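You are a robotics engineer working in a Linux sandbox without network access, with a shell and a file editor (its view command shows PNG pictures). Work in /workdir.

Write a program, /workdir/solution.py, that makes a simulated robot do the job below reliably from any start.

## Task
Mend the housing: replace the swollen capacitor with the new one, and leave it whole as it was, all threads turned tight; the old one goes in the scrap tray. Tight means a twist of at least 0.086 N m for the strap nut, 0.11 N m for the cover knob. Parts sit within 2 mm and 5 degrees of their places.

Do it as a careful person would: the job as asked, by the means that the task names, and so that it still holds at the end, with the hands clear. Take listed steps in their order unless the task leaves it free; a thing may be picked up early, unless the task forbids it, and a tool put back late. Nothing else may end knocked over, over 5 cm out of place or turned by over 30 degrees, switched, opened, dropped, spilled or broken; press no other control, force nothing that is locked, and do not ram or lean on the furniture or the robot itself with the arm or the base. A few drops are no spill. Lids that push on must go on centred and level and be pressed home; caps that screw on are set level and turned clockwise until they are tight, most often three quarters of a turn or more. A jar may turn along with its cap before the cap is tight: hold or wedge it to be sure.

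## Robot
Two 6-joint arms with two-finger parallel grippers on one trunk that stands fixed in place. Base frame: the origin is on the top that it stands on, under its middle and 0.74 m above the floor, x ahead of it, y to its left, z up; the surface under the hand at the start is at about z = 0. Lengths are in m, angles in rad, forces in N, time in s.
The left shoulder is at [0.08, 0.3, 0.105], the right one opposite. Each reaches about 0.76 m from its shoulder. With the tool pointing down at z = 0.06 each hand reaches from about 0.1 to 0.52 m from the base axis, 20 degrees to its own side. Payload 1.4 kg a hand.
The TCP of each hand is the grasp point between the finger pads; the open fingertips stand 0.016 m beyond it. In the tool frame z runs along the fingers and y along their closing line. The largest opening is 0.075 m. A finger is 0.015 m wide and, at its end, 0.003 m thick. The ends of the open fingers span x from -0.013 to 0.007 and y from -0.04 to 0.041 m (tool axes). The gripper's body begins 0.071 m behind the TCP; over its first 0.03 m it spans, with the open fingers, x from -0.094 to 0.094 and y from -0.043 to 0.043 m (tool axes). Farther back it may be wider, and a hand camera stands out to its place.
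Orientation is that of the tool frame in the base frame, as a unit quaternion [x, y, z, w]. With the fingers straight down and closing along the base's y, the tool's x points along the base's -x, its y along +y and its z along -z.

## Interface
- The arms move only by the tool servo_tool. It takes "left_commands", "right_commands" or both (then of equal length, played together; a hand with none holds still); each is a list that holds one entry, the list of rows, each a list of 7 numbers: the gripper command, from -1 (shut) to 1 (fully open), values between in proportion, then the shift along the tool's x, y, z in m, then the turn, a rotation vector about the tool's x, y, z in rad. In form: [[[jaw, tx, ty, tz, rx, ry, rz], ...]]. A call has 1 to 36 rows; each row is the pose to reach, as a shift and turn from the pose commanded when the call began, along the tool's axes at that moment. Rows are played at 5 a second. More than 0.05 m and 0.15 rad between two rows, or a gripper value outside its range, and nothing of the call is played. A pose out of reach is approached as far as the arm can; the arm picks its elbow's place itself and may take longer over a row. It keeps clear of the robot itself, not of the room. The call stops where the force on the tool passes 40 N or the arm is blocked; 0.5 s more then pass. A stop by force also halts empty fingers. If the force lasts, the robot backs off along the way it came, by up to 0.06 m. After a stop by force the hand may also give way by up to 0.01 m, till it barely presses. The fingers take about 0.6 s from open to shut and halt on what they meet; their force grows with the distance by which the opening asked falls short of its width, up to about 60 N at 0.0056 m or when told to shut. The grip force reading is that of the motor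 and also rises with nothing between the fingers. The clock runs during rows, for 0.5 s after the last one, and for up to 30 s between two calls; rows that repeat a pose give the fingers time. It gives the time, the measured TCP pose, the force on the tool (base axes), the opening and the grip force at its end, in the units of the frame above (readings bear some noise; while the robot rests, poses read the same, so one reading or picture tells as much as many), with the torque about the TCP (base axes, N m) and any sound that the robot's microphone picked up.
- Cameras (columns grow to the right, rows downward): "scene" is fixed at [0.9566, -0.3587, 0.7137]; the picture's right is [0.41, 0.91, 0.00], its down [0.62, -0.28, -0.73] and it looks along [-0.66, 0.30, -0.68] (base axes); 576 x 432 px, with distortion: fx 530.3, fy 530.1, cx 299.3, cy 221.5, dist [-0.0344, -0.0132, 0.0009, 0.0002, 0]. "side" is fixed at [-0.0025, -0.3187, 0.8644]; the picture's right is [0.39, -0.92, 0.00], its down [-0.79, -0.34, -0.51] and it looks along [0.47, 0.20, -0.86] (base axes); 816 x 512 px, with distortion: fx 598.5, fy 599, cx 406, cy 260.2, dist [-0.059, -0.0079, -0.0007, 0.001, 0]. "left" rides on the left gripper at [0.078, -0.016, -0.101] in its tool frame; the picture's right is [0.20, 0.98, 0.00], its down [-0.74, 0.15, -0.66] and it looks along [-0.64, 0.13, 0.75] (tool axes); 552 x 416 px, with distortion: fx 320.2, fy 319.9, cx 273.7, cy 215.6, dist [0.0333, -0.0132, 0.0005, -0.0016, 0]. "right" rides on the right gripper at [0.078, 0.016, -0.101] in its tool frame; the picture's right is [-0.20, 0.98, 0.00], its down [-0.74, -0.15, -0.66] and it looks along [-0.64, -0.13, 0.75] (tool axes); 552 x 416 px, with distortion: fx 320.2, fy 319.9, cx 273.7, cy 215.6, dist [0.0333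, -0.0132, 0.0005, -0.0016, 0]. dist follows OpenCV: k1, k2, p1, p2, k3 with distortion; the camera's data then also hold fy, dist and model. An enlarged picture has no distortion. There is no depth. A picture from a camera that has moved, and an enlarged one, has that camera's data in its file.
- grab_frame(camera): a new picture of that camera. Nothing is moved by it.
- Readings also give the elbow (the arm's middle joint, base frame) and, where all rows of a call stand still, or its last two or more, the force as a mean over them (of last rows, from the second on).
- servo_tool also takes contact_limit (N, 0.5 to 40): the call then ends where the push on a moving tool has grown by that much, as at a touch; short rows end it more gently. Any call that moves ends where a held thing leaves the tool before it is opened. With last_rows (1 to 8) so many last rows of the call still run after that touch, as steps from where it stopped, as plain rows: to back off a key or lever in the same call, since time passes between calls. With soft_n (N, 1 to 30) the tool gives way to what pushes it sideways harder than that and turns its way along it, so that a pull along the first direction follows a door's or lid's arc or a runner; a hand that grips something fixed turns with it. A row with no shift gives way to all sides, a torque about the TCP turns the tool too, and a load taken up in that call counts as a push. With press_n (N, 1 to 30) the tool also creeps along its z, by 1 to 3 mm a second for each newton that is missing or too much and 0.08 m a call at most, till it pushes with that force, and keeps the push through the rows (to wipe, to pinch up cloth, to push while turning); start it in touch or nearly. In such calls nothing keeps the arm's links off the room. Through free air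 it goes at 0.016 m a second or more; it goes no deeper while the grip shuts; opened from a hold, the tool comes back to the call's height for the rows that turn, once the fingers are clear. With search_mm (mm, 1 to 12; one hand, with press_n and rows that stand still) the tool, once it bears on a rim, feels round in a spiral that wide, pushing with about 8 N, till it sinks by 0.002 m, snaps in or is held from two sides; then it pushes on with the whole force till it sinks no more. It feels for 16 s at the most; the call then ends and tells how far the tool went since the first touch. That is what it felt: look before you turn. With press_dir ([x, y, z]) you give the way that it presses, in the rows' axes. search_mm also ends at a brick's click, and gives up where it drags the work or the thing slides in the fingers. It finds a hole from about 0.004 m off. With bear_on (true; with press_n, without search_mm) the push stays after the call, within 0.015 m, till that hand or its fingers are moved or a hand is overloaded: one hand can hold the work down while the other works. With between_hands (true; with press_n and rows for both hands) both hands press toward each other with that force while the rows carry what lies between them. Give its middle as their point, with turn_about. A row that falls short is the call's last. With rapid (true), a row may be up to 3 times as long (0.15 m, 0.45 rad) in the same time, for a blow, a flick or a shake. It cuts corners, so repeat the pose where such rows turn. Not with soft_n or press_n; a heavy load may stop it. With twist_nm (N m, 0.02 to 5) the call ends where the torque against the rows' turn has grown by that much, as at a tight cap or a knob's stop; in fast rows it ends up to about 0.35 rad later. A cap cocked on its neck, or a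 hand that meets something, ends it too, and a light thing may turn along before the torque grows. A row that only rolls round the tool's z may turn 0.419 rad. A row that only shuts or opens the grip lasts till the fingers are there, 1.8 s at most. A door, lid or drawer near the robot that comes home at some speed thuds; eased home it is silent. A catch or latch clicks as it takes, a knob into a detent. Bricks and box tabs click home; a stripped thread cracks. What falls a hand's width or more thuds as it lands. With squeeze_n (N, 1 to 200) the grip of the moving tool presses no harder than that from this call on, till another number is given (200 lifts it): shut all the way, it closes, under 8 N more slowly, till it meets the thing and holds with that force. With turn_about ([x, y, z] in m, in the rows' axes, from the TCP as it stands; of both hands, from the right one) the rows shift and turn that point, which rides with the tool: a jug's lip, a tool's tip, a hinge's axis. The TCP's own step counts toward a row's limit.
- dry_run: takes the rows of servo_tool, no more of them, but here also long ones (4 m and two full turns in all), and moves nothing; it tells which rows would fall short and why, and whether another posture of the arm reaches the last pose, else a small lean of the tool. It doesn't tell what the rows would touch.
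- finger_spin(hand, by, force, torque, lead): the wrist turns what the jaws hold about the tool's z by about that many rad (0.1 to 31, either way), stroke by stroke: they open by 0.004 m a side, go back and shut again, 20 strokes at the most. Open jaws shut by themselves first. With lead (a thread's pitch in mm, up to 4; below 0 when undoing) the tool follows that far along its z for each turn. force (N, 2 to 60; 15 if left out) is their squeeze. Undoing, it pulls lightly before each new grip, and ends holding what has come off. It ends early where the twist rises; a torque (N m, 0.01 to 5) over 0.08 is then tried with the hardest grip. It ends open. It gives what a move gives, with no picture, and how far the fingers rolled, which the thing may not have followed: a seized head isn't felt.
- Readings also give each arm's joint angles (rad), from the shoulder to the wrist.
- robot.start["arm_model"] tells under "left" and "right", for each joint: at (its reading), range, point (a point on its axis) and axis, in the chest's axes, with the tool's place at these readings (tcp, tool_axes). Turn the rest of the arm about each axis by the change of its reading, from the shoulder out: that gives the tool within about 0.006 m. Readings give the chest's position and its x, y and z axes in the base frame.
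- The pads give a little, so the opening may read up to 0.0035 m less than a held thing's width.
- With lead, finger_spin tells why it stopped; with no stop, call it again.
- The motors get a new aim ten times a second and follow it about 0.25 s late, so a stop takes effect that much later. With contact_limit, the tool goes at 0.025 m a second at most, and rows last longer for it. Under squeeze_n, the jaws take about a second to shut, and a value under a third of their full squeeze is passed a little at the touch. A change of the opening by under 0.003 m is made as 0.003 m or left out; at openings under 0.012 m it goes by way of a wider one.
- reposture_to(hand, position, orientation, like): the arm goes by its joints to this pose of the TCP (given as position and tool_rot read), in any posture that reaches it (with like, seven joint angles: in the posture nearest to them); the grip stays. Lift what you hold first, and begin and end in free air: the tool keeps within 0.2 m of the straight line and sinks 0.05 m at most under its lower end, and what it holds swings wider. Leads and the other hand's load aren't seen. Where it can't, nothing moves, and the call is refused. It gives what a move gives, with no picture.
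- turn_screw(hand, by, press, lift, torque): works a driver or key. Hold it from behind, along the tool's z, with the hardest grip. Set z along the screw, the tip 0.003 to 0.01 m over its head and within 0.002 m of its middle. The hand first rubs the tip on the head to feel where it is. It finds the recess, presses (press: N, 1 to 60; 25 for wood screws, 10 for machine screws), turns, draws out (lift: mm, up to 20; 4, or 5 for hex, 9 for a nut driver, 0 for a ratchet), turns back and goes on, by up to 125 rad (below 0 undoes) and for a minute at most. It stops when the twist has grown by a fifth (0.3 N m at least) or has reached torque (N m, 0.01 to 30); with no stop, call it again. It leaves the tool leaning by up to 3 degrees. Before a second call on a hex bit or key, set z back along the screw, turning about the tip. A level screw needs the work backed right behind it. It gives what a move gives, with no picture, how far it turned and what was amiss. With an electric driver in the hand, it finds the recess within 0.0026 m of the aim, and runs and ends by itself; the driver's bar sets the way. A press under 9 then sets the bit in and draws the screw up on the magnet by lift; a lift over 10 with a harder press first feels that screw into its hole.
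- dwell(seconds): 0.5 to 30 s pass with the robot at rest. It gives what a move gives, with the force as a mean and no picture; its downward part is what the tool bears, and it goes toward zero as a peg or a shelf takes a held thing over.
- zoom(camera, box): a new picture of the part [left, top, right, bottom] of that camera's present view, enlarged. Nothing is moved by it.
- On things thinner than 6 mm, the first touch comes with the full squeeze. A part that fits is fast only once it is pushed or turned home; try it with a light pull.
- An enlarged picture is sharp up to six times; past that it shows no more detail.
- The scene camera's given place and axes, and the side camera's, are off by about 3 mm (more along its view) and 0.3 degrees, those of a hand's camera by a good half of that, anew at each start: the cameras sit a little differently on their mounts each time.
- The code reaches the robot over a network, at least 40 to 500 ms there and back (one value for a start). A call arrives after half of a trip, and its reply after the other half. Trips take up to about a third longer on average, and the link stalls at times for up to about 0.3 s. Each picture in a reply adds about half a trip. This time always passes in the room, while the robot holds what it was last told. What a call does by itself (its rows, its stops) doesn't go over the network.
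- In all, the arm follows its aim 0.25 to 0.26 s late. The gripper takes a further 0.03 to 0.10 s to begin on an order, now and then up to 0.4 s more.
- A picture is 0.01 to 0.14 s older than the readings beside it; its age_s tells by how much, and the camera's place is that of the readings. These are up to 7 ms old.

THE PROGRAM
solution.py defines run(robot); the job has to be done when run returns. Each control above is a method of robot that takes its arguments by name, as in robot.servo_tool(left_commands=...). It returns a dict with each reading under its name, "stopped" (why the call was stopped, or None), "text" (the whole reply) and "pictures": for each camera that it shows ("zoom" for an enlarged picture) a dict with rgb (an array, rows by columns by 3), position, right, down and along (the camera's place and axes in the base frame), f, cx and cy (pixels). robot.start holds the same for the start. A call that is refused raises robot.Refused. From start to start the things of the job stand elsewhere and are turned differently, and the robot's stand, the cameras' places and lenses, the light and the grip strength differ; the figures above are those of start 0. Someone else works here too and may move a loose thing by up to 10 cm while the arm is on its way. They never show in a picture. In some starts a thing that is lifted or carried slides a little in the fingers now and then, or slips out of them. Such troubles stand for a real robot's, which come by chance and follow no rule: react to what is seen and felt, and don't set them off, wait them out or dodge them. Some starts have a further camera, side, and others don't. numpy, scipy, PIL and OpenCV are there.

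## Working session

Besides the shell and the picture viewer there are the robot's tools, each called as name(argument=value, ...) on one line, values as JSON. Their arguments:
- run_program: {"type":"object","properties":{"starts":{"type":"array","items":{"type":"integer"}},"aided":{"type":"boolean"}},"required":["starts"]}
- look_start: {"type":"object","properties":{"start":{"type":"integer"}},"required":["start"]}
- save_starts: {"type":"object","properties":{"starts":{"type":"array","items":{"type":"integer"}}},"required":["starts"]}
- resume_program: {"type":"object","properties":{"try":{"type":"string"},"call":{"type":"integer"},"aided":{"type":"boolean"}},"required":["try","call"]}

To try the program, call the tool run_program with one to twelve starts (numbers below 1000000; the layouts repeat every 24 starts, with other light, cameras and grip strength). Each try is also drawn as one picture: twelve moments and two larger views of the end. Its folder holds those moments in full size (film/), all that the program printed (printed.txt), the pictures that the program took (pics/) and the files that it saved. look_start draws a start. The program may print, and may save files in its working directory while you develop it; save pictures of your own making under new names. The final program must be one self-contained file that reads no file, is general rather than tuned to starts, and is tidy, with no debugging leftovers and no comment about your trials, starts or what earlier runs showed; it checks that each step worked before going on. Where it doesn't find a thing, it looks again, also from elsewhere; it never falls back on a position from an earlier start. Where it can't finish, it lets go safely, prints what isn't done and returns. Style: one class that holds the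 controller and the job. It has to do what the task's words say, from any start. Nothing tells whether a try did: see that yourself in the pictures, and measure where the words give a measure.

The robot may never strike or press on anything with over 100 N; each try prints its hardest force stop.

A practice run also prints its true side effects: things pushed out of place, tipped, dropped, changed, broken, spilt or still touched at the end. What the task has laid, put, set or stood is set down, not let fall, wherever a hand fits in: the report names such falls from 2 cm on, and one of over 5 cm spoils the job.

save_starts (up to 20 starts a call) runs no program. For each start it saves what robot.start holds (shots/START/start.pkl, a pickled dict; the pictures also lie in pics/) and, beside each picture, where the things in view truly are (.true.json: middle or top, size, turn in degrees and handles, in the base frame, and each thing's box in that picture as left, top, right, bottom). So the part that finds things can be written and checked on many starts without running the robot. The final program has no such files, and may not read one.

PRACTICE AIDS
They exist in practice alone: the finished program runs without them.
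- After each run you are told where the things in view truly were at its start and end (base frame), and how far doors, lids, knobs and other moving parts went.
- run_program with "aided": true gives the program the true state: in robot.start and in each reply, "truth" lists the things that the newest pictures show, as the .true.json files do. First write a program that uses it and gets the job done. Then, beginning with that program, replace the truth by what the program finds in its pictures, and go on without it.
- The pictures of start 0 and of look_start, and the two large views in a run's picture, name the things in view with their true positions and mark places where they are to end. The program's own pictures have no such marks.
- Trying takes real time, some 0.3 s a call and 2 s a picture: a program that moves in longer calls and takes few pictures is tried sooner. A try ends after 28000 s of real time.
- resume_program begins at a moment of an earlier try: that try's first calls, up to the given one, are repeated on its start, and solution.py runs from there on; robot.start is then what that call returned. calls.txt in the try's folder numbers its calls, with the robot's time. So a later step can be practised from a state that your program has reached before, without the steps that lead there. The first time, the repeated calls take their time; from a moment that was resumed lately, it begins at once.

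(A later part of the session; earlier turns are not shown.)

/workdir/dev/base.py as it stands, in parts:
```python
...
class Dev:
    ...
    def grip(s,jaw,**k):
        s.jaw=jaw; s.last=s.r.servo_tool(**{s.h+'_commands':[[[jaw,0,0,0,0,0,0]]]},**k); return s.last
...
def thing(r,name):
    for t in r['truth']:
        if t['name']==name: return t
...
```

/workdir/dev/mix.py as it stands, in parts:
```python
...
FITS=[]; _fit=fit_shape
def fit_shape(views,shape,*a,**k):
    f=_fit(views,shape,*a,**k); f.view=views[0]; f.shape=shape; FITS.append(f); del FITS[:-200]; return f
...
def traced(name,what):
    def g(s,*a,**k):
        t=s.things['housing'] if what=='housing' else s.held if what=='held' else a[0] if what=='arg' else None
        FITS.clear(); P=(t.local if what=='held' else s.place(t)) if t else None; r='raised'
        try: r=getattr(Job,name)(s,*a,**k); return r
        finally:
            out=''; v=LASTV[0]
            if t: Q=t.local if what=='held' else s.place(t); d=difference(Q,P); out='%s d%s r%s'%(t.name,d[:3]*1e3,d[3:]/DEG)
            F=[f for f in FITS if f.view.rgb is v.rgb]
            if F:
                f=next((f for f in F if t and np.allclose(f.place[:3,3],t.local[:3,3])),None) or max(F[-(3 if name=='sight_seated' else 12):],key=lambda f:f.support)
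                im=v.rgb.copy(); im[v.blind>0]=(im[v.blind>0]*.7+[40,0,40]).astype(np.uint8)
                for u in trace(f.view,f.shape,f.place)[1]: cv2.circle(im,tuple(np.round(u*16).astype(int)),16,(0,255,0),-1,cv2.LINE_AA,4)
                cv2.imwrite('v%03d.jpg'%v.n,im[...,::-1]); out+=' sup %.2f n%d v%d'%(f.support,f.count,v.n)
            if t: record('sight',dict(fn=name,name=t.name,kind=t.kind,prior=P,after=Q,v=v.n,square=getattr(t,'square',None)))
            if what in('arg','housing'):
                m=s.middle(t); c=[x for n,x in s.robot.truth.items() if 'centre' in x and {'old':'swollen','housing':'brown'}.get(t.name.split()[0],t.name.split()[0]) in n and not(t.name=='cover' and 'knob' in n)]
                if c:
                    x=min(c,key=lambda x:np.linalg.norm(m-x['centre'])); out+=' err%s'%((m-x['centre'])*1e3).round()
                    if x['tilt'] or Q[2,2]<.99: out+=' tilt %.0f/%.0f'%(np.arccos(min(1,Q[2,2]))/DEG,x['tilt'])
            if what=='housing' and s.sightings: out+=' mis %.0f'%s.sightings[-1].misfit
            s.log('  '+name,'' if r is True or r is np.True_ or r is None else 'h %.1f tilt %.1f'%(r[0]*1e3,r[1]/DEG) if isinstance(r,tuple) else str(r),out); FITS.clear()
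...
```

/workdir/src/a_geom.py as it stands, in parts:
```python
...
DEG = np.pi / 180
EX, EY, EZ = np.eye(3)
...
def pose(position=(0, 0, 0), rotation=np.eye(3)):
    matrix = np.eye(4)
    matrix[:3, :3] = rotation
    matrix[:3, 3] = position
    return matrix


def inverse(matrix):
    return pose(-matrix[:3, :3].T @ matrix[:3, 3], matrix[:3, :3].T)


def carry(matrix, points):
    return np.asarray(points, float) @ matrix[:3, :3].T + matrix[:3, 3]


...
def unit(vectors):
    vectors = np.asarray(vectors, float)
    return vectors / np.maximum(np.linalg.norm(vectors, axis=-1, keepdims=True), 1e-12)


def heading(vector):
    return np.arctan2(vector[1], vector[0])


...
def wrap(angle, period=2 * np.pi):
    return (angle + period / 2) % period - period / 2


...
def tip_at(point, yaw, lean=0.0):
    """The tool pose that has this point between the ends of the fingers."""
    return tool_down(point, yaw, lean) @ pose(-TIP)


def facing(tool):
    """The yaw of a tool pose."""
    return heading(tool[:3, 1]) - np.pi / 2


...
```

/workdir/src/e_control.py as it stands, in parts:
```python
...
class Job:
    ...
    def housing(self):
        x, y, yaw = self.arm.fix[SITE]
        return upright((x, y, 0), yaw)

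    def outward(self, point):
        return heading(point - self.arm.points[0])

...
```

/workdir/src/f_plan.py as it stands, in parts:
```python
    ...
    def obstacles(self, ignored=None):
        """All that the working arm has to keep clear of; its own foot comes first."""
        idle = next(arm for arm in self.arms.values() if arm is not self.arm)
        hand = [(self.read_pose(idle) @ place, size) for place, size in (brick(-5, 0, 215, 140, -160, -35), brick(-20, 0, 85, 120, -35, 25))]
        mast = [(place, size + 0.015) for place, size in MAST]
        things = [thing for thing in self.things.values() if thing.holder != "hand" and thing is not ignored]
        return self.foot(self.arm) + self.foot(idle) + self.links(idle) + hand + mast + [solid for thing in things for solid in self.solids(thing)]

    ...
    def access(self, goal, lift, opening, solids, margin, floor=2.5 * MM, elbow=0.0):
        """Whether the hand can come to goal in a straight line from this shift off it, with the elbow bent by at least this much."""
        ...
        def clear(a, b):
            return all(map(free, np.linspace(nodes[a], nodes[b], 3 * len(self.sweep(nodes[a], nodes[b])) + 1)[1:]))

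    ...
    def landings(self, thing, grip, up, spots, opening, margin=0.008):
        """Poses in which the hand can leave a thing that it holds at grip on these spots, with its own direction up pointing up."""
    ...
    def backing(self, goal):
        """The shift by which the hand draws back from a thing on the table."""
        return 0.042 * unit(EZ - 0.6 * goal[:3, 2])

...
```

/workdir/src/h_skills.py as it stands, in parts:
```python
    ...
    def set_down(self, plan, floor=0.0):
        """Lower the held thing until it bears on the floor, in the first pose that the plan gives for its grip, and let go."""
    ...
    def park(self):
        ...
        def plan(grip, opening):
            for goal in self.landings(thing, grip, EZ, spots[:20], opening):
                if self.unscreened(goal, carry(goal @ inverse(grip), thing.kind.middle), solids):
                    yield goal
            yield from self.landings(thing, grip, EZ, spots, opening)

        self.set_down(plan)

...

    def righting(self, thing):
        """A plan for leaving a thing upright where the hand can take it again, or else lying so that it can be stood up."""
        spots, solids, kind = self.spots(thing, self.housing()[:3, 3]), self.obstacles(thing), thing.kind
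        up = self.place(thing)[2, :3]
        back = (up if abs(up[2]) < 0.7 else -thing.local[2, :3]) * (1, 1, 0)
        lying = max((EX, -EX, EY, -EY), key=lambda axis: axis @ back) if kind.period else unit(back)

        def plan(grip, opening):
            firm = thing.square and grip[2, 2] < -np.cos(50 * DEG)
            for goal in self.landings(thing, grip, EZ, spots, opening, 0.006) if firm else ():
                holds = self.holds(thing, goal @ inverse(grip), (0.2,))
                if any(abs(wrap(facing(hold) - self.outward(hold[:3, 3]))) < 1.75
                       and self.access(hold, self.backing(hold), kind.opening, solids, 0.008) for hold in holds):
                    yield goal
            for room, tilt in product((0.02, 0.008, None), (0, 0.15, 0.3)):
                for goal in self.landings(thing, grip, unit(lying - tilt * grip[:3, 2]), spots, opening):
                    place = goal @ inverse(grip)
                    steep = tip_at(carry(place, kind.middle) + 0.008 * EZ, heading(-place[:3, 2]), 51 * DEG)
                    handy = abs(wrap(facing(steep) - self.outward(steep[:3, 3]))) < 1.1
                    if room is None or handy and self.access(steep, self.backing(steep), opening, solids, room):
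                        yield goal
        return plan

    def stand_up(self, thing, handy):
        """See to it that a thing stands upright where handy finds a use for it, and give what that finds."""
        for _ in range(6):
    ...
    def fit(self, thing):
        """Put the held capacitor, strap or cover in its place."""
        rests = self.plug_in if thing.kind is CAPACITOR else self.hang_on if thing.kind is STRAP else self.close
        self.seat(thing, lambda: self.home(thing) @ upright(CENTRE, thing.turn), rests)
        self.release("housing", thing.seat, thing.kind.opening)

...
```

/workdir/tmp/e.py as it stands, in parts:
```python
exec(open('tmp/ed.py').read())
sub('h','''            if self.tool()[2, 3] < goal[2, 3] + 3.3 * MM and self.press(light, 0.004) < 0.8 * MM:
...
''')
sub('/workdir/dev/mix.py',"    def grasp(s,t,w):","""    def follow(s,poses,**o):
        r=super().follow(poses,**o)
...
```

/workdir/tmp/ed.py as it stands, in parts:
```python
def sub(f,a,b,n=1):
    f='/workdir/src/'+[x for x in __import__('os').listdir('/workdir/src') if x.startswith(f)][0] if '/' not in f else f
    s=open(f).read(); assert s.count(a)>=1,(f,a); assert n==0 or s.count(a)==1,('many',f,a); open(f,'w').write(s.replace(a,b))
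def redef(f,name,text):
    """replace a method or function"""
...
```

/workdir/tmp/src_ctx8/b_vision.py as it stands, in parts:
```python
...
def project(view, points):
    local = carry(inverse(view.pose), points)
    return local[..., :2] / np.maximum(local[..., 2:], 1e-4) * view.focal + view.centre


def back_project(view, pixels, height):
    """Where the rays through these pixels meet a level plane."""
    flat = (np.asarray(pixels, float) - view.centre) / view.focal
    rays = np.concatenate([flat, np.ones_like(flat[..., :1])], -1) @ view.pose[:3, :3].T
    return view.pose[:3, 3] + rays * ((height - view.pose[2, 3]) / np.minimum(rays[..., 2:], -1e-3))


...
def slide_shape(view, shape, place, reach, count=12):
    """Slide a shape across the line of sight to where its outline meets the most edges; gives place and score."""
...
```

```bash
cd /workdir && cat src/d_parts.py; cat dev/off.py
```

```text
# ------------------------------------------------------------------ the things of the job

# Each thing's frame lies under its middle as it stands upright. The housing's x runs along the strap.
STUDS = np.array([[-31.25, -31.25, 0], [31.25, -31.25, 0]]) * MM
SOCKET = STUDS.mean(0)
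SWITCH = brick(-26.3, 28.2, 23.4, 19.4, 15, 32.2, 35.3 * DEG)
TERMINAL = brick(27.3, 28.3, 30.4, 14, 15, 27.4, -35.3 * DEG)
PLATE, STRAP_GRIP = brick(0, 0, 76, 14, 0, 2.4), brick(0, 0, 23.8, 11.7, 2.4, 13.5)
PLUG, CAN = brick(0, 0, 24, 10, 0, 7), brick(0, 0, 38, 20, 7, 37)
PLANK, RAILS = brick(0, 0, 120, 120, 0, 11), [brick(0, y, 38, 5, 11, 20) for y in (8, -8)]
SHEET = pose((0, -0.0965, 0.002), rot(EX * 60 * DEG))


def foot_outline(eye):
    return np.vstack([ring(EZ * 0.3 * MM, 70 * MM, eye, 150, 1, "near"),
                      ring(EZ * 10.6 * MM, 66.05 * MM, eye, 150, 1, "brow", 4.37 * MM)])


def dome_outline(eye):
    outline = np.vstack([ring(EZ * 53.13 * MM, 55.19 * MM, eye, 150, 1, "brow", 7 * MM),
                         ring(EZ * 10.9 * MM, 64.9 * MM, eye, 150, 1, "near"),
                         ring(EZ * 60 * MM, 14 * MM, eye, 40, 1, "near")])
    return unhidden(outline, eye, [(0, 0, 0.0605, 0, 0.0555), (0, 0, 0.016, 0.066, 0.092)])


def cover_outline(eye):
    boss = np.vstack([barrel(14.05 * MM, 0.06, 71.75 * MM, eye, 48), ring(EZ * 71.75 * MM, 4.85 * MM, eye, 24, 1)])
    return np.vstack([dome_outline(eye), boss[boss[:, 2] > 0.0602]])


def closed_outline(eye):
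    foot = unhidden(foot_outline(eye), eye, [(0, 0, 0.0605, 0, 0.0715), (0, 0, 0.0632, 0, 0.024)])
    return np.vstack([foot, placed(pose(0.016 * EZ), dome_outline(eye - 0.016 * EZ))])


def rim_outline(eye):
    return np.vstack([unhidden(foot_outline(eye), eye, [(0, 0, 0.0665, 0.02, 0.025)]),
                      ring(EZ * 23.4 * MM, 66 * MM, eye, 150, 1, "brow", MM),
                      ring(EZ * 23.35 * MM, 63 * MM, eye, 120, -1, "near"),
                      ring(EZ * 14.9 * MM, 62 * MM, eye, 120, -1, "far")])


def open_outline(inside):
    """The open housing with these parts in it."""
    post = [(0, 0, 0.0048, 0.015, 0.0975)]
    pillars = [(x, y, 0.0054, 0.015, 0.055) for x, y, _ in STUDS]
    nuts = [(x, y, 0.0098, 0.057, 0.075) for k, (x, y, _) in enumerate(STUDS) if f"nut {k + 1}" in inside]
    loose = [brick(0, -31.25, 43, 25, 16, 56)] if any("capacitor" in name for name in inside) else []
    if "strap" in inside:
        loose += [brick(0, -31.25, 77, 15, 54.5, 58.5), brick(0, -31.25, 25.5, 13.5, 57, 70)]

    def shape(eye):
        blocks = np.vstack([block(*SWITCH, eye, 1, MM), block(*TERMINAL, eye, 0, 0.7 * MM, True),
                            ring(SWITCH[0][:3, 3] + 12.6 * MM * EZ, 3.8 * MM, eye, 16, -1, "far"),
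                            oblong(SOCKET + 23.8 * MM * EZ, 0.038, 0.022, MM), oblong(SOCKET + 23.8 * MM * EZ, 0.025, 0.011, MM)])
        stem = np.vstack([flanks(CENTRE, 3.9 * MM, 0.025, 0.082, eye, 0, 2 * MM), flanks(CENTRE, 4.1 * MM, 0.087, 0.094, eye, 0, MM),
                          ring(EZ * 0.097, 3.1 * MM, eye, 16)])
        legs = np.vstack([part for stud in STUDS for part in (flanks(stud, 4.8 * MM, 0.025, 0.054, eye, 0, 2 * MM),
                          flanks(stud, 2.5 * MM, 0.059, 0.065, eye, 0, MM), ring(stud + 67.9 * MM * EZ, 1.5 * MM, eye, 12))])
        parts = [unhidden(rim_outline(eye), eye, post + pillars + nuts, loose + [grown(SWITCH, MM), grown(TERMINAL, MM)]),
                 unhidden(blocks[blocks[:, 2] > 0.017], eye, post + pillars + nuts, loose),
                 unhidden(stem, eye, pillars + nuts, loose), unhidden(legs, eye, post + nuts, loose)]
        if "strap" in inside:
            parts.append(unhidden(block(pose(SOCKET + 55.3 * MM * EZ) @ STRAP_GRIP[0], STRAP_GRIP[1], eye, 0, MM), eye, post + nuts))
        return np.vstack(parts)
    return shape


def knob_outline(eye):
    bore = ring(CENTRE, 4.2 * MM, eye, 28 if eye[2] < -0.02 else 0)
    return np.vstack([barrel(12.2 * MM, 0, 17.7 * MM, eye, 48, 3.9 * MM), bore])


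def nut_outline(eye):
    return np.vstack([barrel(8.55 * MM, 0, 11.85 * MM, eye, 40), ring(EZ * (11.85 * MM if eye[2] > 6 * MM else 0), 2.9 * MM, eye, 16)])


def strap_outline(eye):
    """The plate mirrors what is round it, so of its sides only those show well that are turned away from the eye."""
    sides = oblong(2.4 * MM * EZ, 0.076, 0.0135, 4 * MM, 2 * MM)
    plate = [sides[((eye - sides[:, :3]) * sides[:, 6:9]).sum(1) < 0]] + [ring((x, 0, 2.4 * MM), 2.95 * MM, eye, 24) for x in STUDS[:, 0]]
    return np.vstack([unhidden(np.vstack(plate), eye, boxes=[grown(STRAP_GRIP, 0.4 * MM)]), block(*STRAP_GRIP, eye, 0, 1.2 * MM, spacing=MM)])


def capacitor_outline(eye):
    plug = block(*PLUG, eye, 0, MM, spacing=MM)
    return np.vstack([unhidden(block(*CAN, eye, 0, 1.3 * MM), eye, boxes=[brick(0, 0, 25, 11, -0.5, 6.5)]),
                      unhidden(plug[plug[:, 2] < 6 * MM], eye, boxes=[grown(CAN, 0.4 * MM)])])


def tray_outline(eye):
    return np.vstack([block(*brick(0, 0, 130, 110, 0, 30), eye, 1, MM, spacing=3 * MM), oblong(0.03 * EZ, 0.124, 0.104, 8 * MM, 8 * MM)])


def board_outline(eye):
    return np.vstack([block(*PLANK, eye, 1, 0.7 * MM, spacing=3 * MM)] + [block(*rail, eye, 0, 0.5 * MM) for rail in RAILS])


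def leaflet_marks():
    """Points on the leaflet's face, weighted by how dark its drawings make them."""
    x, y = np.meshgrid(np.linspace(-195, 195, 16), np.linspace(12, 285, 11))
    drawings = [(-152, 75, 37, 1), (50, 70, 44, 1), (151, 67, 45, 1), (-51, 38, 42, 0.5), (-152, 186, 40, 0.7),
                (-51, 186, 38, 0.5), (50, 186, 38, 0.4), (151, 186, 38, 0.35)]
    dark = sum(depth * np.clip((radius - np.hypot(x - a, y - b)) / 14 + 0.5, 0, 1) for a, b, radius, depth in drawings)
    weights = (dark - cv2.GaussianBlur(dark, (0, 0), 1.6, borderType=cv2.BORDER_REFLECT)).ravel()
    return carry(SHEET, np.c_[x.ravel(), y.ravel(), 0 * weights] * MM), weights / weights.clip(0).sum()


def kind(outline, solids, colour=None, radii=(0, 0), period=0.0, **handling):
    """What a thing looks like: radii bound its patch of colour, period is the turn after which it looks the same (0: any)."""
    points = np.vstack([skin(solid, max(4 * MM, solid[1].max() / 7)) for solid in solids])
    return SimpleNamespace(outline=outline, solids=solids, colour=colour, radii=np.array(radii) * MM, period=period, skin=points,
                           middle=(points.min(0) + points.max(0)) / 2, size=np.ptp(points, axis=0), **handling)


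def part(outline, solids, colour, radii, period, hold, width, opening, squeeze, leans, entry, rest=0.0, pitch=0.0, twist=0.0):
    """A part of the housing, in mm: the height and width at which it is held, the height over its seat at which it
    first meets the housing, and that at which its thread begins. twist is the torque reading at which it counts as tight."""
    return kind(outline, solids, colour, radii, period, hold=hold * MM, width=width * MM, opening=opening * MM, squeeze=squeeze,
                leans=leans, entry=entry * MM, rest=rest * MM, pitch=pitch * MM, twist=twist)


HOUSING = kind(closed_outline, [drum(0, 0, 70, 0, 15), drum(0, 0, 4.2, 15, 97), SWITCH, TERMINAL, brick(0, -31.25, 38, 22, 15, 24)]
               + [drum(x, y, *rest) for x, y, _ in STUDS / MM for rest in ((4.8, 15, 55.3), (2.5, 55.3, 68))]
               + [brick(*level(turn)[:2] * 65, 5, 34, 15, 24, turn) for turn in np.arange(12) * np.pi / 6], "brown", (42, 95))
TRAY = kind(tray_outline, [brick(0, 0, 130, 110, 0, 4)] + [brick(x, 0, 3.5, 110, 0, 30) for x in (63.5, -63.5)]
            + [brick(0, y, 130, 3.5, 0, 30) for y in (53.5, -53.5)], "red", (36, 100), np.pi)
BOARD = kind(board_outline, [PLANK, *RAILS], "board", (36, 100), np.pi)
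LEAFLET = kind(None, [(SHEET @ pose((0, 0.152, -0.005)), np.array([0.44, 0.325, 0.03])), brick(0, 45, 300, 120, 0, 150)])
COVER = part(cover_outline, [drum(0, 0, 62, 0, 60), drum(0, 0, 65, 8, 12), drum(0, 0, 14, 60, 72)], "brown", (36, 90), 0,
             68.4, 28, 50, 45, (0.3, 0.38, 0.46, 0.54), 81)
KNOB = part(knob_outline, [drum(0, 0, 12.5, 0, 18)], "brass", (7, 21), 0, 8.5, 24, 34, 20, (0.22, 0.3, 0.12, 0.4), 9, 7.5, 1.25, 0.25)
NUT = part(nut_outline, [drum(0, 0, 8.7, 0, 12)], "brass", (5, 15), 0, 9.4, 17, 24, 20, (0.22, 0.3, 0.12, 0.4), 10.3, 5.1, 0.8, 0.2)
STRAP = part(strap_outline, [PLATE, STRAP_GRIP], "red", (5, 19), np.pi, 8.7, 23.5, 32, 25, (0.1, 0.2, 0.3, 0.0, 0.4), 12.6)
CAPACITOR = part(capacitor_outline, [PLUG, CAN], "blue", (9, 30), np.pi, 31, 37.5, 42.5, 40, (0.1, 0.2, 0.3, 0.0, 0.4), 5.8)
SWOLLEN = SimpleNamespace(**{**vars(CAPACITOR), "colour": "soot"})

# The parts in the order in which they come off, with their seats in the housing.
PARTS = {"knob": (KNOB, 88 * MM * EZ), "cover": (COVER, 16 * MM * EZ), "nut 1": (NUT, STUDS[0] + 57.6 * MM * EZ),
         "nut 2": (NUT, STUDS[1] + 57.6 * MM * EZ), "strap": (STRAP, SOCKET + 55.3 * MM * EZ),
         "old capacitor": (SWOLLEN, SOCKET + 18 * MM * EZ), "new capacitor": (CAPACITOR, SOCKET + 18 * MM * EZ)}


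def new_thing(name, kind, holder="table", local=None, sure=True):
    """A thing of the job; local is its place in the frame of its holder: the table, the housing or the hand."""
    return SimpleNamespace(name=name, kind=kind, holder=holder, local=local, sure=sure, raised=0.0, turn=0.0, misses=0, doubts=0)


def postures(kind):
    """The ways in which a part may lie, as rotations."""
    yaws = np.arange(0, 2 * np.pi, 15 * DEG)
    if not kind.period:
        return [np.eye(3)] + [rot(EZ * yaw) @ rot(EX * np.pi / 2) for yaw in yaws] + [rot(EX * np.pi)] * (kind is KNOB)
    tilts = [rot(EX * tilt * DEG) for tilt in (70, 90, 110)] + [rot(EY * np.pi / 2)] * (kind is not STRAP)
    return [rot(EZ * yaw) @ tilt for tilt in tilts for yaw in yaws] + [rot(EZ * yaw) @ rot(EX * tilt) for tilt in (0, np.pi) for yaw in yaws[:12]]


def find_posture(view, kind, middle):
    """The best fit of a part that lies in any way about this point."""
    places = [pose(middle - turn @ kind.middle, turn) for turn in postures(kind)]
    spread, reaches = np.r_[0.01, 0.01, 0.006, 0.15, 0.15, 0.15], np.array([3, 2, 1.5, 1, 0.7]) * MM
    erect, tumbled = ([place for place in places if (place[2, 2] > 0.99) == up] for up in (True, False))
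    fits = [recognise(view, kind.outline, group, 0.3 * kind.size.max() + 0.004, spread, reaches) for group in (erect, tumbled)]
    return max(fits, key=lambda fit: (fit.count > 25) * (fit.support + 0.04 * (fit.place[2, 2] > 0.98)))


def aligned(kind, place, like):
    """The same place of a symmetric thing, turned about its own axis so as to be most like another."""
    turn = heading(place[:3, :3].T @ like[:3, 0])
    return place @ upright(CENTRE, turn - wrap(turn, kind.period) if kind.period else turn)


def squared(kind, local):
    """A part's place in the tool frame once the pads have pushed it into line between them."""
    closing = local[1, :3]
    if kind.period or abs(closing[2]) > 0.7:
        index = np.abs(closing).argmax() if kind.period else 2
        axis = np.eye(3)[index] * np.sign(closing[index])
    else:
        axis = closing if kind is COVER else unit(closing * (1, 1, 0))
    turn = rot(np.cross(local[:3, :3] @ axis, EY)) @ local[:3, :3]
    centre = kind.middle if abs(closing[2]) > 0.7 else kind.hold * EZ
    return pose(carry(local, centre) * (1, 0, 1) - turn @ centre, turn)


def screened(shape, place, solids):
    """The shape of a thing at this place, less what these solids hide."""
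    cylinders = [(*at[:2, 3], size[0], at[2, 3] - size[1] / 2, at[2, 3] + size[1] / 2) for at, size in solids if len(size) == 2]
    boxes = [grown(solid, MM) for solid in solids if len(solid[1]) == 3]
    return lambda eye: placed(inverse(place), unhidden(placed(place, shape(eye)), carry(place, eye), cylinders, boxes))


def masked(view, solids):
    """A copy of the view that is blind to these solids."""
    view = SimpleNamespace(**{**vars(view), "blind": view.blind.copy()})
    for solid in solids:
        points = skin(solid, solid[1].max() / 2)
        points = points[carry(inverse(view.pose), points)[:, 2] > 0.02]
        if len(points):
            paint(view, view.blind, points)
    return view


def find_patches(views, kind, centre=(0.15, 0), reach=0.7, solids=()):
    """Places on the table or on these solids where a patch of the thing's colour and size shows, the likeliest first, with their scores."""
    points = grounded(lattice(centre, reach, kind.radii[0] / 2), solids)
    scores = sum(blob_scores(view, kind.colour, points + kind.middle[2] * EZ, *kind.radii) for view in views)
    return [(points[index], scores[index]) for index in peaks(points, scores, kind.radii[1], 0.15, 4)]


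def find_flat(views, kind, *region):
    """The place of a large thing that stands flat on the table, or None."""
    best = 0.95, None
    for point, score in find_patches(views, kind, *region):
        fits = []
        for view in views:
            centre = point
            for reach in (0.036, 0.014):
                places = [upright(centre, yaw) for yaw in np.arange(0, kind.period or 0.1, 10 * DEG)]
                fits.append(recognise(view, kind.outline, places, reach, np.r_[0.02, 0.02, 1e-4, 1e-3, 1e-3, 0.2], np.array([6, 4, 3, 2]) * MM))
                centre = fits[-1].place[:3, 3]
        fit = max(fits, key=lambda entry: entry.support * entry.count)
        best = max(best, (fit.support + 0.6 * score, flattened(fit.place)), key=lambda entry: entry[0])
    return best[1]


def find_leaflet(views, housing):
    """The place of the leaflet, whose face is turned toward the housing, or None."""
    marks, weights = leaflet_marks()
    points, yaws = lattice(housing, 0.54, 0.03), np.arange(0, 2 * np.pi, 9 * DEG)
    offsets = housing[:2] - points[:, :2]
    ahead, aside = offsets @ np.array([np.sin(yaws), -np.cos(yaws)]), offsets @ np.array([np.cos(yaws), np.sin(yaws)])
    scores = sum(pattern_scores(view, marks, weights, points, yaws) for view in views) * ((ahead > 0.17) & (np.abs(aside) < 0.3))
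    best = 0.32, None
    for index in peaks(points, scores.max(1), 0.05, 0.1, 8):
        point, yaw = points[index], yaws[scores[index].argmax()]
        for step in (0.008, 0.003):
            near, turns = lattice(point, 4 * step, step), yaw + np.arange(-4, 5) * 5 * step
            fine = sum(pattern_scores(view, marks, weights, near, turns) for view in views)
            point, yaw = near[fine.max(1).argmax()], turns[fine.max(0).argmax()]
        best = max(best, (fine.max(), upright(point, yaw)), key=lambda entry: entry[0])
    return best[1]
"""offline helpers: exec(open('dev/off.py').read())"""
import sys,pickle,glob,json,time
exec(''.join(open(f).read() for f in sorted(glob.glob('/workdir/src/[a-d]_*.py'))))
np.set_printoptions(precision=2, suppress=True, linewidth=170)
def toolof(rd,h): return pose(rd[h+'_position'],Rotation.from_quat(rd[h+'_tool_rot']).as_matrix())
def blindfingers(v,M,gap,grow=0.002):
    for s in finger_solids(gap):
        P=carry(M,s); L=carry(inverse(v.pose),P)
        paint(v,v.blind,P,grow*v.focal[0]/0.13)
def draw(v,shape=None,place=None,s=2,col=(0,255,0),im=None,blind=True):
    if im is None:
        im=v.rgb.copy()
        if blind: im[v.blind>0]=(im[v.blind>0]*0.7+[40,0,40]).astype(np.uint8)
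        im=cv2.resize(im,None,fx=s,fy=s,interpolation=cv2.INTER_CUBIC)
    if shape is not None:
        for u in trace(v,shape,place)[1]: cv2.circle(im,tuple(np.round(((u+.5)*s-.5)*16).astype(int)),14,col,-1,cv2.LINE_AA,4)
    return im
def mont(ims,n,f='/workdir/tmp/a.png',scale=1):
    h=max(i.shape[0] for i in ims); w=max(i.shape[1] for i in ims)
    M=np.zeros((h*((len(ims)+n-1)//n),w*n,3),np.uint8)
    for k,i in enumerate(ims): M[k//n*h:k//n*h+i.shape[0],k%n*w:k%n*w+i.shape[1]]=i
    if scale!=1: M=cv2.resize(M,None,fx=scale,fy=scale,interpolation=cv2.INTER_AREA)
    cv2.imwrite(f,M[...,::-1])
def tune(items,shape,PD,keys,spread,its=4,reach=.0008,sd=1.0):
    """items: list of [view,place]; refines PD and the places"""
    P0=dict(PD)
    for it in range(its):
        n=len(keys); A=np.eye(n)/sd**2; b=np.array([P0[k]-PD[k] for k in keys])/sd**2; back=[]; allg=[]
        for v,pl in items:
            rates,gaps,cl,gr=measure_edges(v,shape,pl,reach); X0=trace(v,shape,pl)[0]; D=[]
            H=np.zeros((n+6,n+6)); r=np.zeros(n+6)
            for k in keys:
                PD[k]+=1e-5; X1=trace(v,shape,pl)[0]; PD[k]-=1e-5
                if len(X1)!=len(X0) or len(gaps)==0: break
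                D.append(((X1-X0)*rates[:,:3]).sum(1)/1e-5)
            else:
                no=np.hypot(.4*gr,.0001); Jm=np.c_[np.array(D).T,rates]; w=cl/(1+(gaps/no/2)**2)**2/no**2/4
                H=Jm.T@(Jm*w[:,None]); r=Jm.T@(gaps*w); allg.append(gaps[cl>.5])
            H[n:,n:]+=np.diag(1/np.square(spread)); Hi=np.linalg.inv(H[n:,n:]); K=H[:n,n:]@Hi
            A+=H[:n,:n]-K@H[n:,:n]; b+=r[:n]-K@r[n:]; back.append((Hi,H[n:,:n],r[n:]))
        d=np.linalg.solve(A,b)
        for k,x in zip(keys,d): PD[k]+=x
        for item,(Hi,B,r) in zip(items,back): item[1]=nudged(item[1],Hi@(r-B@d))
        print('median gap %.3f'%(np.median(np.abs(np.concatenate(allg)))*1000),{k:round(float(PD[k]),2) for k in keys})
    print('sd',dict(zip(keys,np.sqrt(np.diag(np.linalg.inv(A))).round(2).tolist())))
def load(run):
    d=pickle.load(open(glob.glob(f'/workdir/runs/{run}/log.pkl')[0],'rb')); V=[]
    for x in d['views']:
        v=SimpleNamespace(**x); v.image=cv2.GaussianBlur(np.log(v.rgb.astype(np.float32)+16),(0,0),0.9); V.append(v)
    d['views']=V; return SimpleNamespace(**d)
def label(im,t):
    im=np.ascontiguousarray(im).copy(); cv2.putText(im,str(t),(4,18),0,0.6,(0,255,255),2); return im
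def truths(k):
    T={}
    for f in glob.glob(f'/workdir/shots/{k}/pics/*.true.json'):
        for t in json.load(open(f))['things']: T[t['name']]=t
    return T
KINDS={k:globals()[k] for k in 'HOUSING TRAY BOARD LEAFLET COVER KNOB NUT STRAP CAPACITOR SWOLLEN'.split()}
class Un(pickle.Unpickler):
    def persistent_load(s,k): return KINDS[k]
def load(run,images=True):
    d=Un(open(glob.glob(f'/workdir/runs/{run}/log.pkl')[0],'rb')).load(); V={}
    for x in d['views']:
        v=SimpleNamespace(**x); V[v.n]=v
        if images: v.image=cv2.GaussianBlur(np.log(v.rgb.astype(np.float32)+16),(0,0),0.9)
    d['views']=V; return SimpleNamespace(**d)
def load(run,images=True):
    f=open(glob.glob(f'/workdir/runs/{run}/log.pkl')[0],'rb'); d=SimpleNamespace(views={},calls=[],sights=[])
    while True:
        try: k,x=Un(f).load()
        except Exception: break
        if k=='call': d.calls.append(x)
        elif k=='sight': d.sights.append(SimpleNamespace(**x))
        else: v=d.views[x['n']]=SimpleNamespace(**x); v.packed=True; images and unpack(v)
    return d
def unpack(v):
    if v.packed: v.rgb=cv2.imdecode(v.rgb,-1); v.blind=cv2.imdecode(v.blind,-1); v.image=cv2.GaussianBlur(np.log(v.rgb.astype(np.float32)+16),(0,0),0.9); v.packed=False
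    return v
def items(name,fns=None,runs='*'):
    out=[]
    for f in sorted(glob.glob(f'/workdir/tmp/items/{name}_{runs}.pkl')):
        for d in pickle.load(open(f,'rb')):
            if fns and d['fn'] not in fns: continue
            d=SimpleNamespace(**d); v=d.view=SimpleNamespace(**d.view); v.rgb=cv2.imdecode(v.rgb,-1); v.blind=cv2.imdecode(v.blind,-1)
            v.image=cv2.GaussianBlur(np.log(v.rgb.astype(np.float32)+16),(0,0),0.9)
            if d.fn=='sight_held': v.pose=v.tool@v.mount; d.prior=v.tool@d.prior; d.after=v.tool@d.after
            d.id=d.run[-2:]+':'+str(v.n); out.append(d)
    return out
def crop(d,r,size=640,place=None):
    v=d.view; P=d.after if place is None else place; u=project(v,P[:3,3]); h=int(r*v.focal[0]/np.linalg.norm(P[:3,3]-v.pose[:3,3])); return u,h
```

```bash
cd /workdir && cp -r src tmp/src_ctx9 && cat > tmp/e1.py <<'EOF'
exec(open('tmp/ed.py').read())
M='/workdir/dev/mix.py'
sub(M,"        FITS.clear(); P=(t.local","        if t and t.local is None: t=None; what_=None\n        else: what_=what\n        FITS.clear(); P=(t.local")
sub(M,"            if what in('arg','housing'):","            if what_ in('arg','housing'):")
redef('h','righting','''
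    def righting(self, thing):
        """A plan for leaving a thing upright where the hand can take it again, or else lying so that it can be stood up."""
        spots, solids, kind = self.spots(thing, self.housing()[:3, 3]), self.obstacles(thing), thing.kind
        up = self.place(thing)[2, :3]
        back = (up if abs(up[2]) < 0.7 else -thing.local[2, :3]) * (1, 1, 0)
        sides = sorted((EX, -EX, EY, -EY), key=lambda axis: -axis @ back)[:2] if kind.period else [unit(back)]

        def plan(grip, opening):
            firm = thing.square and grip[2, 2] < -np.cos(50 * DEG)
            for goal in self.landings(thing, grip, EZ, spots, opening, 0.006) if firm else ():
                holds = self.holds(thing, goal @ inverse(grip), (0.2,))
                if any(abs(wrap(facing(hold) - self.outward(hold[:3, 3]))) < 1.75
                       and self.access(hold, self.backing(hold), kind.opening, solids, 0.008) for hold in holds):
                    yield goal
            for side, room, tilt in product(sides, (0.02, 0.008, None), (0, 0.15, 0.3)):
                for goal in self.landings(thing, grip, unit(side - tilt * grip[:3, 2]), spots, opening):
                    place = goal @ inverse(grip)
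                    steep = tip_at(carry(place, kind.middle) + 0.008 * EZ, heading(-place[:3, 2]), 51 * DEG)
                    handy = abs(wrap(facing(steep) - self.outward(steep[:3, 3]))) < 1.1
                    if room is None or handy and self.access(steep, self.backing(steep), opening, solids, room):
                        yield goal
            yield from self.landings(thing, grip, -grip[:3, 2], spots, opening)
        return plan
''')
sub('h',"""            yield from self.landings(thing, grip, EZ, spots, opening)

        self.set_down(plan)""","""            for up in (EZ, -grip[:3, 2]):
                yield from self.landings(thing, grip, up, spots, opening)

        self.set_down(plan)""")
redef('b','recognise','''
def recognise(view, shape, places, reach, spread, reaches, most=6):
    """The best fit of a shape that lies about as in one of these places; no more than most of them are tried in full."""
    slid = sorted((slide_shape(view, shape, place, reach, 8) + (place[2, 3],) for place in places), key=lambda entry: -entry[1])
    fits = []
    for place, _, height in slid[:most]:
        place = pose(back_project(view, project(view, place[:3, 3]), height), place[:3, :3])
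        fits.append(fit_shape([view], shape, place, spread, reaches))
        if len(fits) >= 6 and max(fit.support for fit in fits) > 0.9:
            break
    return max(fits, key=lambda fit: fit.count * (fit.support - 0.6) if fit.support > 0.6 else fit.support - 0.6)
''')
sub('d',"""    fits = [recognise(view, kind.outline, group, 0.3 * kind.size.max() + 0.004, spread, reaches) for group in (erect, tumbled)]
""","""    fits = [recognise(view, kind.outline, group, 0.3 * kind.size.max() + 0.004, spread, reaches, most) for group, most in ((erect, 6), (tumbled, 24))]
""")
EOF
python3 tmp/e1.py; cat src/e_control.py
```

```text
# ------------------------------------------------------------------ the job

class Unfinished(Exception):
    """The job cannot go on."""


class Mishap(Exception):
    """A step went wrong and may be tried again."""


# What the readings miss, and where the housing stands: the joints' offsets, ripple and play, the shift and tilt of the arm's
# foot, the shift of the hand off its roll axis, the turn of its camera about the fingertips, and the housing's x, y and yaw.
BEND, FOOT, HAND, CAMERA, SITE = slice(0, 19), slice(19, 24), slice(24, 27), slice(27, 30), slice(30, 33)
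FIX_DOUBT = np.r_[np.r_[1.2, 1.2, 1.2, 2, 2, 3, [0.25] * 12, 0.05] * DEG, [5 * MM] * 3, [0.7 * DEG] * 2,
                  MM, MM, 0.3 * MM, [0.2 * DEG] * 3, 4 * MM, 4 * MM, 0.05]
FLEX = np.array([0, 0.05, 0.12, 0.33, 1.1, 0]) * DEG  # how far each joint gives for each N m
PLAY = np.array([-0.12, 0, 0, 0, 0, 0]) * DEG  # how far each joint stays behind its motor
SLACK = np.array([3.5, 6.5, 9, 5.5, 2, 4]) * 1e-3  # how far each joint trails its command
STRETCHED = 0.9  # the angle of the elbow under which the arm is slow to settle
ROLLS = np.array([0, 0.5, -0.5, 1, -1, 1.3, -1.3, 1.55, -1.55, 1.8, -1.8])  # yaws of the hand from the outward direction
WIDE = 0.075
HOVER = 0.024  # the height over a part of the housing at which the hand arrives and leaves
# Steps round a seat that has been missed, in ever other directions and slowly widening.
PROBES = [(1 + count / 12) * level(2.4 * count) for count in range(13)]


class Job:
    def __init__(self, robot):
        self.robot = robot
        self.reading = robot.start
        self.arms = {side: self.read_arm(side) for side in ("left", "right")}
        self.arm = self.arms["right"]
        self.things = {}
        self.held = None
        self.sightings = []
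        self.reserved = {}
        self.barred = []
        self.sounds = ""
        self.cells = lattice((0.15, 0), 0.7, 0.005)
        self.bare = np.zeros(len(self.cells), bool)
        self.yaw_known = False

    # -------------------------------------------------------------- readings

    def read_arm(self, side):
        start = self.robot.start
        model = start["arm_model"][side]
        chest = pose(start["chest position"], np.array(start["chest axes"], float).T)
        limits = np.array(model["range"])[JOINTS]
        tool = pose(model["tcp"], Rotation.from_matrix(np.array(model["tool_axes"]).T).as_matrix())
        arm = SimpleNamespace(side=side, at=np.array(model["at"])[JOINTS], low=limits[:, 0], high=limits[:, 1],
                              points=carry(chest, np.array(model["point"])[JOINTS]), tool=chest @ tool,
                              axes=unit(np.array(model["axis"])[JOINTS]) @ chest[:3, :3].T, lens=make_view(start["pictures"][side]),
                              lens_shift=np.zeros(3), jaw=1.0, sense=0.0, lead=np.zeros(6), guess=0 * FIX_DOUBT, fix=0 * FIX_DOUBT)
        arm.mount = inverse(self.read_pose(arm)) @ arm.lens.pose
        arm.skin = hand_skin(arm.mount)
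        return arm

    def receive(self, reading):
        self.reading = reading
        self.sounds += str(reading.get("heard", ""))

    def value(self, name, arm=None):
        return np.asarray(self.reading[f"{(arm or self.arm).side}_{name}"], float)

    def joints(self, arm=None):
        return self.value("joint angles", arm)[JOINTS]

    def gap(self):
        return float(self.value("finger_gap"))

    def read_pose(self, arm=None):
        arm = arm or self.arm
        return pose(self.value("position", arm), chain(arm, self.joints(arm))[0][:3, :3])

    def fine_joints(self):
        """The joint readings, refined by the finer reading of the hand's position."""
        q = self.joints()
        tool, points, axes = chain(self.arm, q)
        return q + np.linalg.pinv(jacobian(tool[:3, 3], points, axes)[:3], 0.05) @ (self.value("position") - tool[:3, 3])

    def bending(self, q, sense):
        """How the corrections of the joints act on their angles."""
        return np.c_[np.eye(6), np.diag(np.sin(2 * q)), np.diag(np.cos(2 * q)), np.eye(6)[0] * sense]

    def true_arm(self, q, sense=None):
        """The arm's model with the corrections that hold near this posture."""
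        arm, sense = self.arm, self.arm.sense if sense is None else sense
        error = FLEX * gravity_torques(*chain(arm, q)) + PLAY * sense + self.bending(q, sense) @ arm.fix[BEND]
        foot = nudged(pose(arm.points[0]), np.r_[arm.fix[FOOT], 0]) @ pose(-arm.points[0])
        return SimpleNamespace(at=arm.at - error, points=carry(foot, arm.points), axes=arm.axes @ foot[:3, :3].T,
                               tool=foot @ arm.tool @ pose(arm.fix[HAND]), low=arm.low, high=arm.high)

    def true_chain(self, q, sense=None):
        return chain(self.true_arm(q, sense), q)

    def true_pose(self, q, read, sense):
        return self.true_chain(q, sense)[0] @ inverse(chain(self.arm, q)[0]) @ read

    def tool(self):
        """Where the hand truly is, as far as is known."""
        return self.true_pose(self.joints(), self.read_pose(), self.arm.sense)

    def camera_mount(self):
        return pose(TIP, rot(self.arm.fix[CAMERA])) @ pose(self.arm.lens_shift - TIP) @ self.arm.mount

    def housing(self):
        x, y, yaw = self.arm.fix[SITE]
        return upright((x, y, 0), yaw)

    def outward(self, point):
        return heading(point - self.arm.points[0])

    def hand_yaw(self):
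        tool = self.tool()
        out = self.outward(tool[:3, 3])
        return out + wrap(facing(tool) - out)

    def reach(self, points, arm=None):
        """How far points lie from the arm's base, seen from above."""
        return np.linalg.norm((points - (arm or self.arm).points[0])[..., :2], axis=-1)

    def joints_for(self, goal, near=None, margin=0.04):
        """The joint readings at which the hand truly is at goal, or None."""
        arm, q = self.arm, near
        if near is None:
            out, q = self.outward(goal[:3, 3]), arm.at.copy()
            q[0] += arm.axes[0, 2] * wrap(out - self.outward(arm.tool[:3, 3]))
            q[5] += np.sign(arm.axes[5, 2]) * wrap(facing(goal) - out)
            if not arm.low[5] - 0.5 < q[5] < arm.high[5] + 0.5:
                return None
        for _ in range(2):
            q = solve_joints(self.true_arm(q), goal, q, margin)
            if q is None:
                break
        return q

    # -------------------------------------------------------------- learning the arm's errors

    def note(self, view, place, information, flat=False):
        """Take a sighting of the housing, or of something flat on the table, into the arm's corrections."""
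        turn = np.kron(np.eye(2), view.pose[:3, :3])
        self.sightings.append(SimpleNamespace(q=view.q, sense=view.sense, read=view.read, flat=flat,
                                              seen=inverse(view.pose) @ place, information=turn.T @ information @ turn))
        self.calibrate(view.q)
        self.place_view(view)
        return view.pose @ self.sightings[-1].seen

    def calibrate(self, near):
        """Fit the corrections to all sightings, trusting most the recent ones from postures like this one."""
        arm = self.arm
        for _ in range(3):
            normal = np.diag(1 / FIX_DOUBT ** 2)
            target = normal @ (arm.guess - arm.fix)
            for age, sighting in enumerate(self.sightings[::-1]):
                tool, points, axes = self.true_chain(sighting.q, sighting.sense)
                tool = tool @ inverse(chain(arm, sighting.q)[0]) @ sighting.read
                camera = tool @ self.camera_mount()
                place = camera @ sighting.seen
                by_joints = jacobian(place[:3, 3], points, axes)
                by_turn = jacobian(place[:3, 3], carry(tool, TIP), tool[:3, :3].T)
                by_tilt = jacobian(place[:3, 3], points[:1], np.eye(3)[:2])
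                rates = np.c_[by_joints @ self.bending(sighting.q, sighting.sense), np.eye(6)[:, :3], by_tilt,
                              np.eye(6)[:, :3] @ tool[:3, :3], by_turn, -np.eye(6)[:, [0, 1, 5]] * (not sighting.flat)]
                turn = np.kron(np.eye(2), camera[:3, :3])
                spread = np.linalg.inv(turn @ sighting.information @ turn.T + 1e-3 * np.eye(6))
                slack = (0.01 + min(0.09, 0.3 * np.abs(sighting.q - near).max() + 0.02 * age)) * DEG
                doubt = [1, 1, 0.7 * MM, 0.5 * DEG, 0.5 * DEG, 10] if sighting.flat else [0.1 * MM] * 3 + [0.1 * DEG] * 3
                weight = np.linalg.inv(spread + by_joints @ by_joints.T * slack ** 2 + np.diag(doubt) ** 2)
                error = difference(flattened(place) if sighting.flat else self.housing(), place)
                sighting.misfit = error @ weight @ error
                weight /= 1 + sighting.misfit / 60
                normal += rates.T @ weight @ rates
                target += rates.T @ weight @ error
            arm.fix += np.linalg.solve(normal, target)

    def move_housing(self, place):
        """Take it that the housing now stands at this place, and keep what its sightings have taught."""
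        place = flattened(place)
        change = inverse(self.housing()) @ place
        for sighting in self.sightings:
            if not sighting.flat:
                sighting.seen = sighting.seen @ change
        step = np.r_[place[:2, 3], heading(place[:3, 0])] - self.arm.fix[SITE]
        self.arm.guess[SITE] += step
        self.arm.fix[SITE] += step

    # -------------------------------------------------------------- moving

    def command(self, rows, bound=False, **options):
        """Play rows, and keep track of how far each joint's command leads the joint; bound: something holds the hand."""
        arm, before = self.arm, self.fine_joints()
        aim = chain(arm, before + arm.lead)[0] @ pose(rows[-1][1:4], rot(rows[-1][4:]))
        self.receive(self.robot.servo_tool(**{f"{arm.side}_commands": [rows]}, **options))
        stopped = self.reading["stopped"]
        aimed = None if stopped else solve_joints(arm, aim, self.joints(), -0.1)
        if not stopped and (aimed is None or aimed[2] < STRETCHED or not bound and (np.abs(aimed - self.joints()) > SLACK + 0.02).any()):
            self.come_to_rest()
        after = self.fine_joints()
        arm.sense = float(np.clip(arm.sense + (after[0] - before[0]) / 0.003, -1, 1))
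        arm.lead = np.zeros(6) if aimed is None else aimed - after
        if not bound:
            arm.lead = np.clip(arm.lead, -SLACK, SLACK)
        if self.held and self.gap() < 0.4 * self.held.width:
            name = self.held.name
            self.lose(self.held)
            raise Mishap(f"the {name} slipped out of the fingers")
        if stopped and "twist_nm" not in options:
            raise Mishap(f"a move was cut short: {stopped}")
        return stopped

    def come_to_rest(self):
        for _ in range(6):
            before = self.value("position")
            self.receive(self.robot.dwell(seconds=0.5))
            if np.linalg.norm(self.value("position") - before) < 0.8 * MM:
                break

    def play(self, path, jaw=None, **options):
        """Move through these joint readings, taking up the joints' slack, after setting the jaw if that is given."""
        arm, rows, stopped = self.arm, [], None
        last, lead, poses = self.fine_joints(), np.clip(arm.lead, -SLACK, SLACK), []
        for q in path:
            lead, last = np.clip(lead + 1.5 * (q - last), -SLACK, SLACK), q
            poses.append(chain(arm, np.clip(q + lead, arm.low, arm.high))[0])
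        if jaw is not None:
            arm.jaw, rows = jaw, [[jaw, 0, 0, 0, 0, 0, 0]]
        while (poses or rows) and not stopped:
            origin, last, turn = inverse(chain(arm, self.fine_joints() + arm.lead)[0]), np.eye(4), np.zeros(3)
            while poses:
                step = difference(origin @ poses[0], last)
                count = int(max(np.linalg.norm(step[:3]) / 0.048, np.linalg.norm(step[3:]) / (0.44 if "rapid" in options else 0.148))) + 1
                if len(rows) + count > 36:
                    break
                for k in range(count):
                    row = nudged(last, step * (k + 1) / count)
                    turn = unwound(rotvec(row), turn)
                    rows.append([arm.jaw, *row[:3, 3].tolist(), *turn.tolist()])
                last = origin @ poses.pop(0)
            stopped, rows = self.command(rows, **options), []
        return stopped

    def straight(self, goal, pace=0.03, start=None, near=None, margin=0.005):
        """Joint readings along a straight line to goal, or None where the arm cannot follow it."""
        start, near = (self.tool(), self.joints()) if start is None else (start, near)
        step = difference(goal, start)
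        count = int(max(np.linalg.norm(step[:3]) / pace, np.linalg.norm(step[3:]) / min(0.13, 20 * pace))) + 1
        path = []
        for k in range(count):
            near = self.joints_for(nudged(start, step * (k + 1) / count), near, margin)
            if near is None:
                return None
            path.append(near)
        return path

    def slide(self, goal, pace=0.02, **options):
        path = self.straight(goal, pace)
        if path is None:
            raise Mishap("a place is out of the arm's reach")
        return self.play(path, **options)

    def follow(self, poses, **options):
        """Move through poses that lie close together."""
        q, path = self.joints(), []
        for goal in poses:
            q = self.joints_for(goal, q, 0.005)
            if q is None:
                raise Mishap("a place is out of the arm's reach")
            path.append(q)
        return self.play(path, **options)

    def rise(self, height):
        """Lift the hand straight up, as far toward this height as the arm can."""
        paths = (self.straight(shifted(self.tool(), share * height * EZ), 0.01) for share in (1, 0.8, 0.6, 0.3))
        self.play(next(filter(None, paths), []))

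    def off(self, goal):
        """How far the fingertips are from where this pose has them."""
        return np.linalg.norm(carry(self.tool(), TIP) - carry(goal, TIP))

    def settle(self, goal, tolerance=0.5 * MM, tries=3):
        """Creep to goal until the hand rests within tolerance of it."""
        for _ in range(tries):
            error = difference(goal, self.tool())
            if np.linalg.norm(error[:3]) + 0.03 * np.linalg.norm(error[3:]) < tolerance:
                break
            self.slide(goal, 0.01)

    def sweep(self, q0, q1):
        """Joint readings in even steps from one posture to another."""
        fine = [chain(self.arm, q0 + (q1 - q0) * share)[0] for share in np.linspace(0, 1, 9)]
        steps = np.array([difference(b, a) for a, b in zip(fine, fine[1:])])
        length = max(np.linalg.norm(steps[:, :3], axis=1).max() / 0.04, np.linalg.norm(steps[:, 3:], axis=1).max() / 0.13)
        count = int(max(8 * length, np.abs(q1 - q0).max() / 0.16)) + 1
        return [q0 + (q1 - q0) * (k + 1) / count for k in range(count)]

    def set_jaw(self, opening=None, **options):
        """Open the fingers to this width, or shut them."""
        self.play([], jaw_for(opening), **options)
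```

```bash
cd /workdir && ls runs | tail -3; ls runs/040; bash tmp/st.sh 040/*104* 0 5 2>/dev/null | head -60; cat tmp/st.sh; cat tmp/ck.py
```

```text
040_start119
040_start73
040_start99
# st.sh run fromstep tostep [width]
awk "/STEP $2 /{f=1} /STEP $3 /{f=0} f" runs/$1/trace.txt | grep -v -E '(stroke|back) .*[0-9] $' | sed -e 's/  */ /g' | cut -c1-${4:-140}
exec(open('/workdir/dev/fake.py').read().split("if __name__")[0])
import gzip
def job(run,n):
    d=Un(gzip.open(f'/workdir/runs/{run}/{n}.ck','rb')).load(); j=Job.__new__(Job); d.pop('start'); vars(j).update(dict(barred=[],sounds=''),**d)
    for a in j.arms.values(): a.skin=hand_skin(a.mount)
    j.cells=lattice((0.15, 0), 0.7, 0.005); return jls: cannot access 'runs/040': No such file or directory
```

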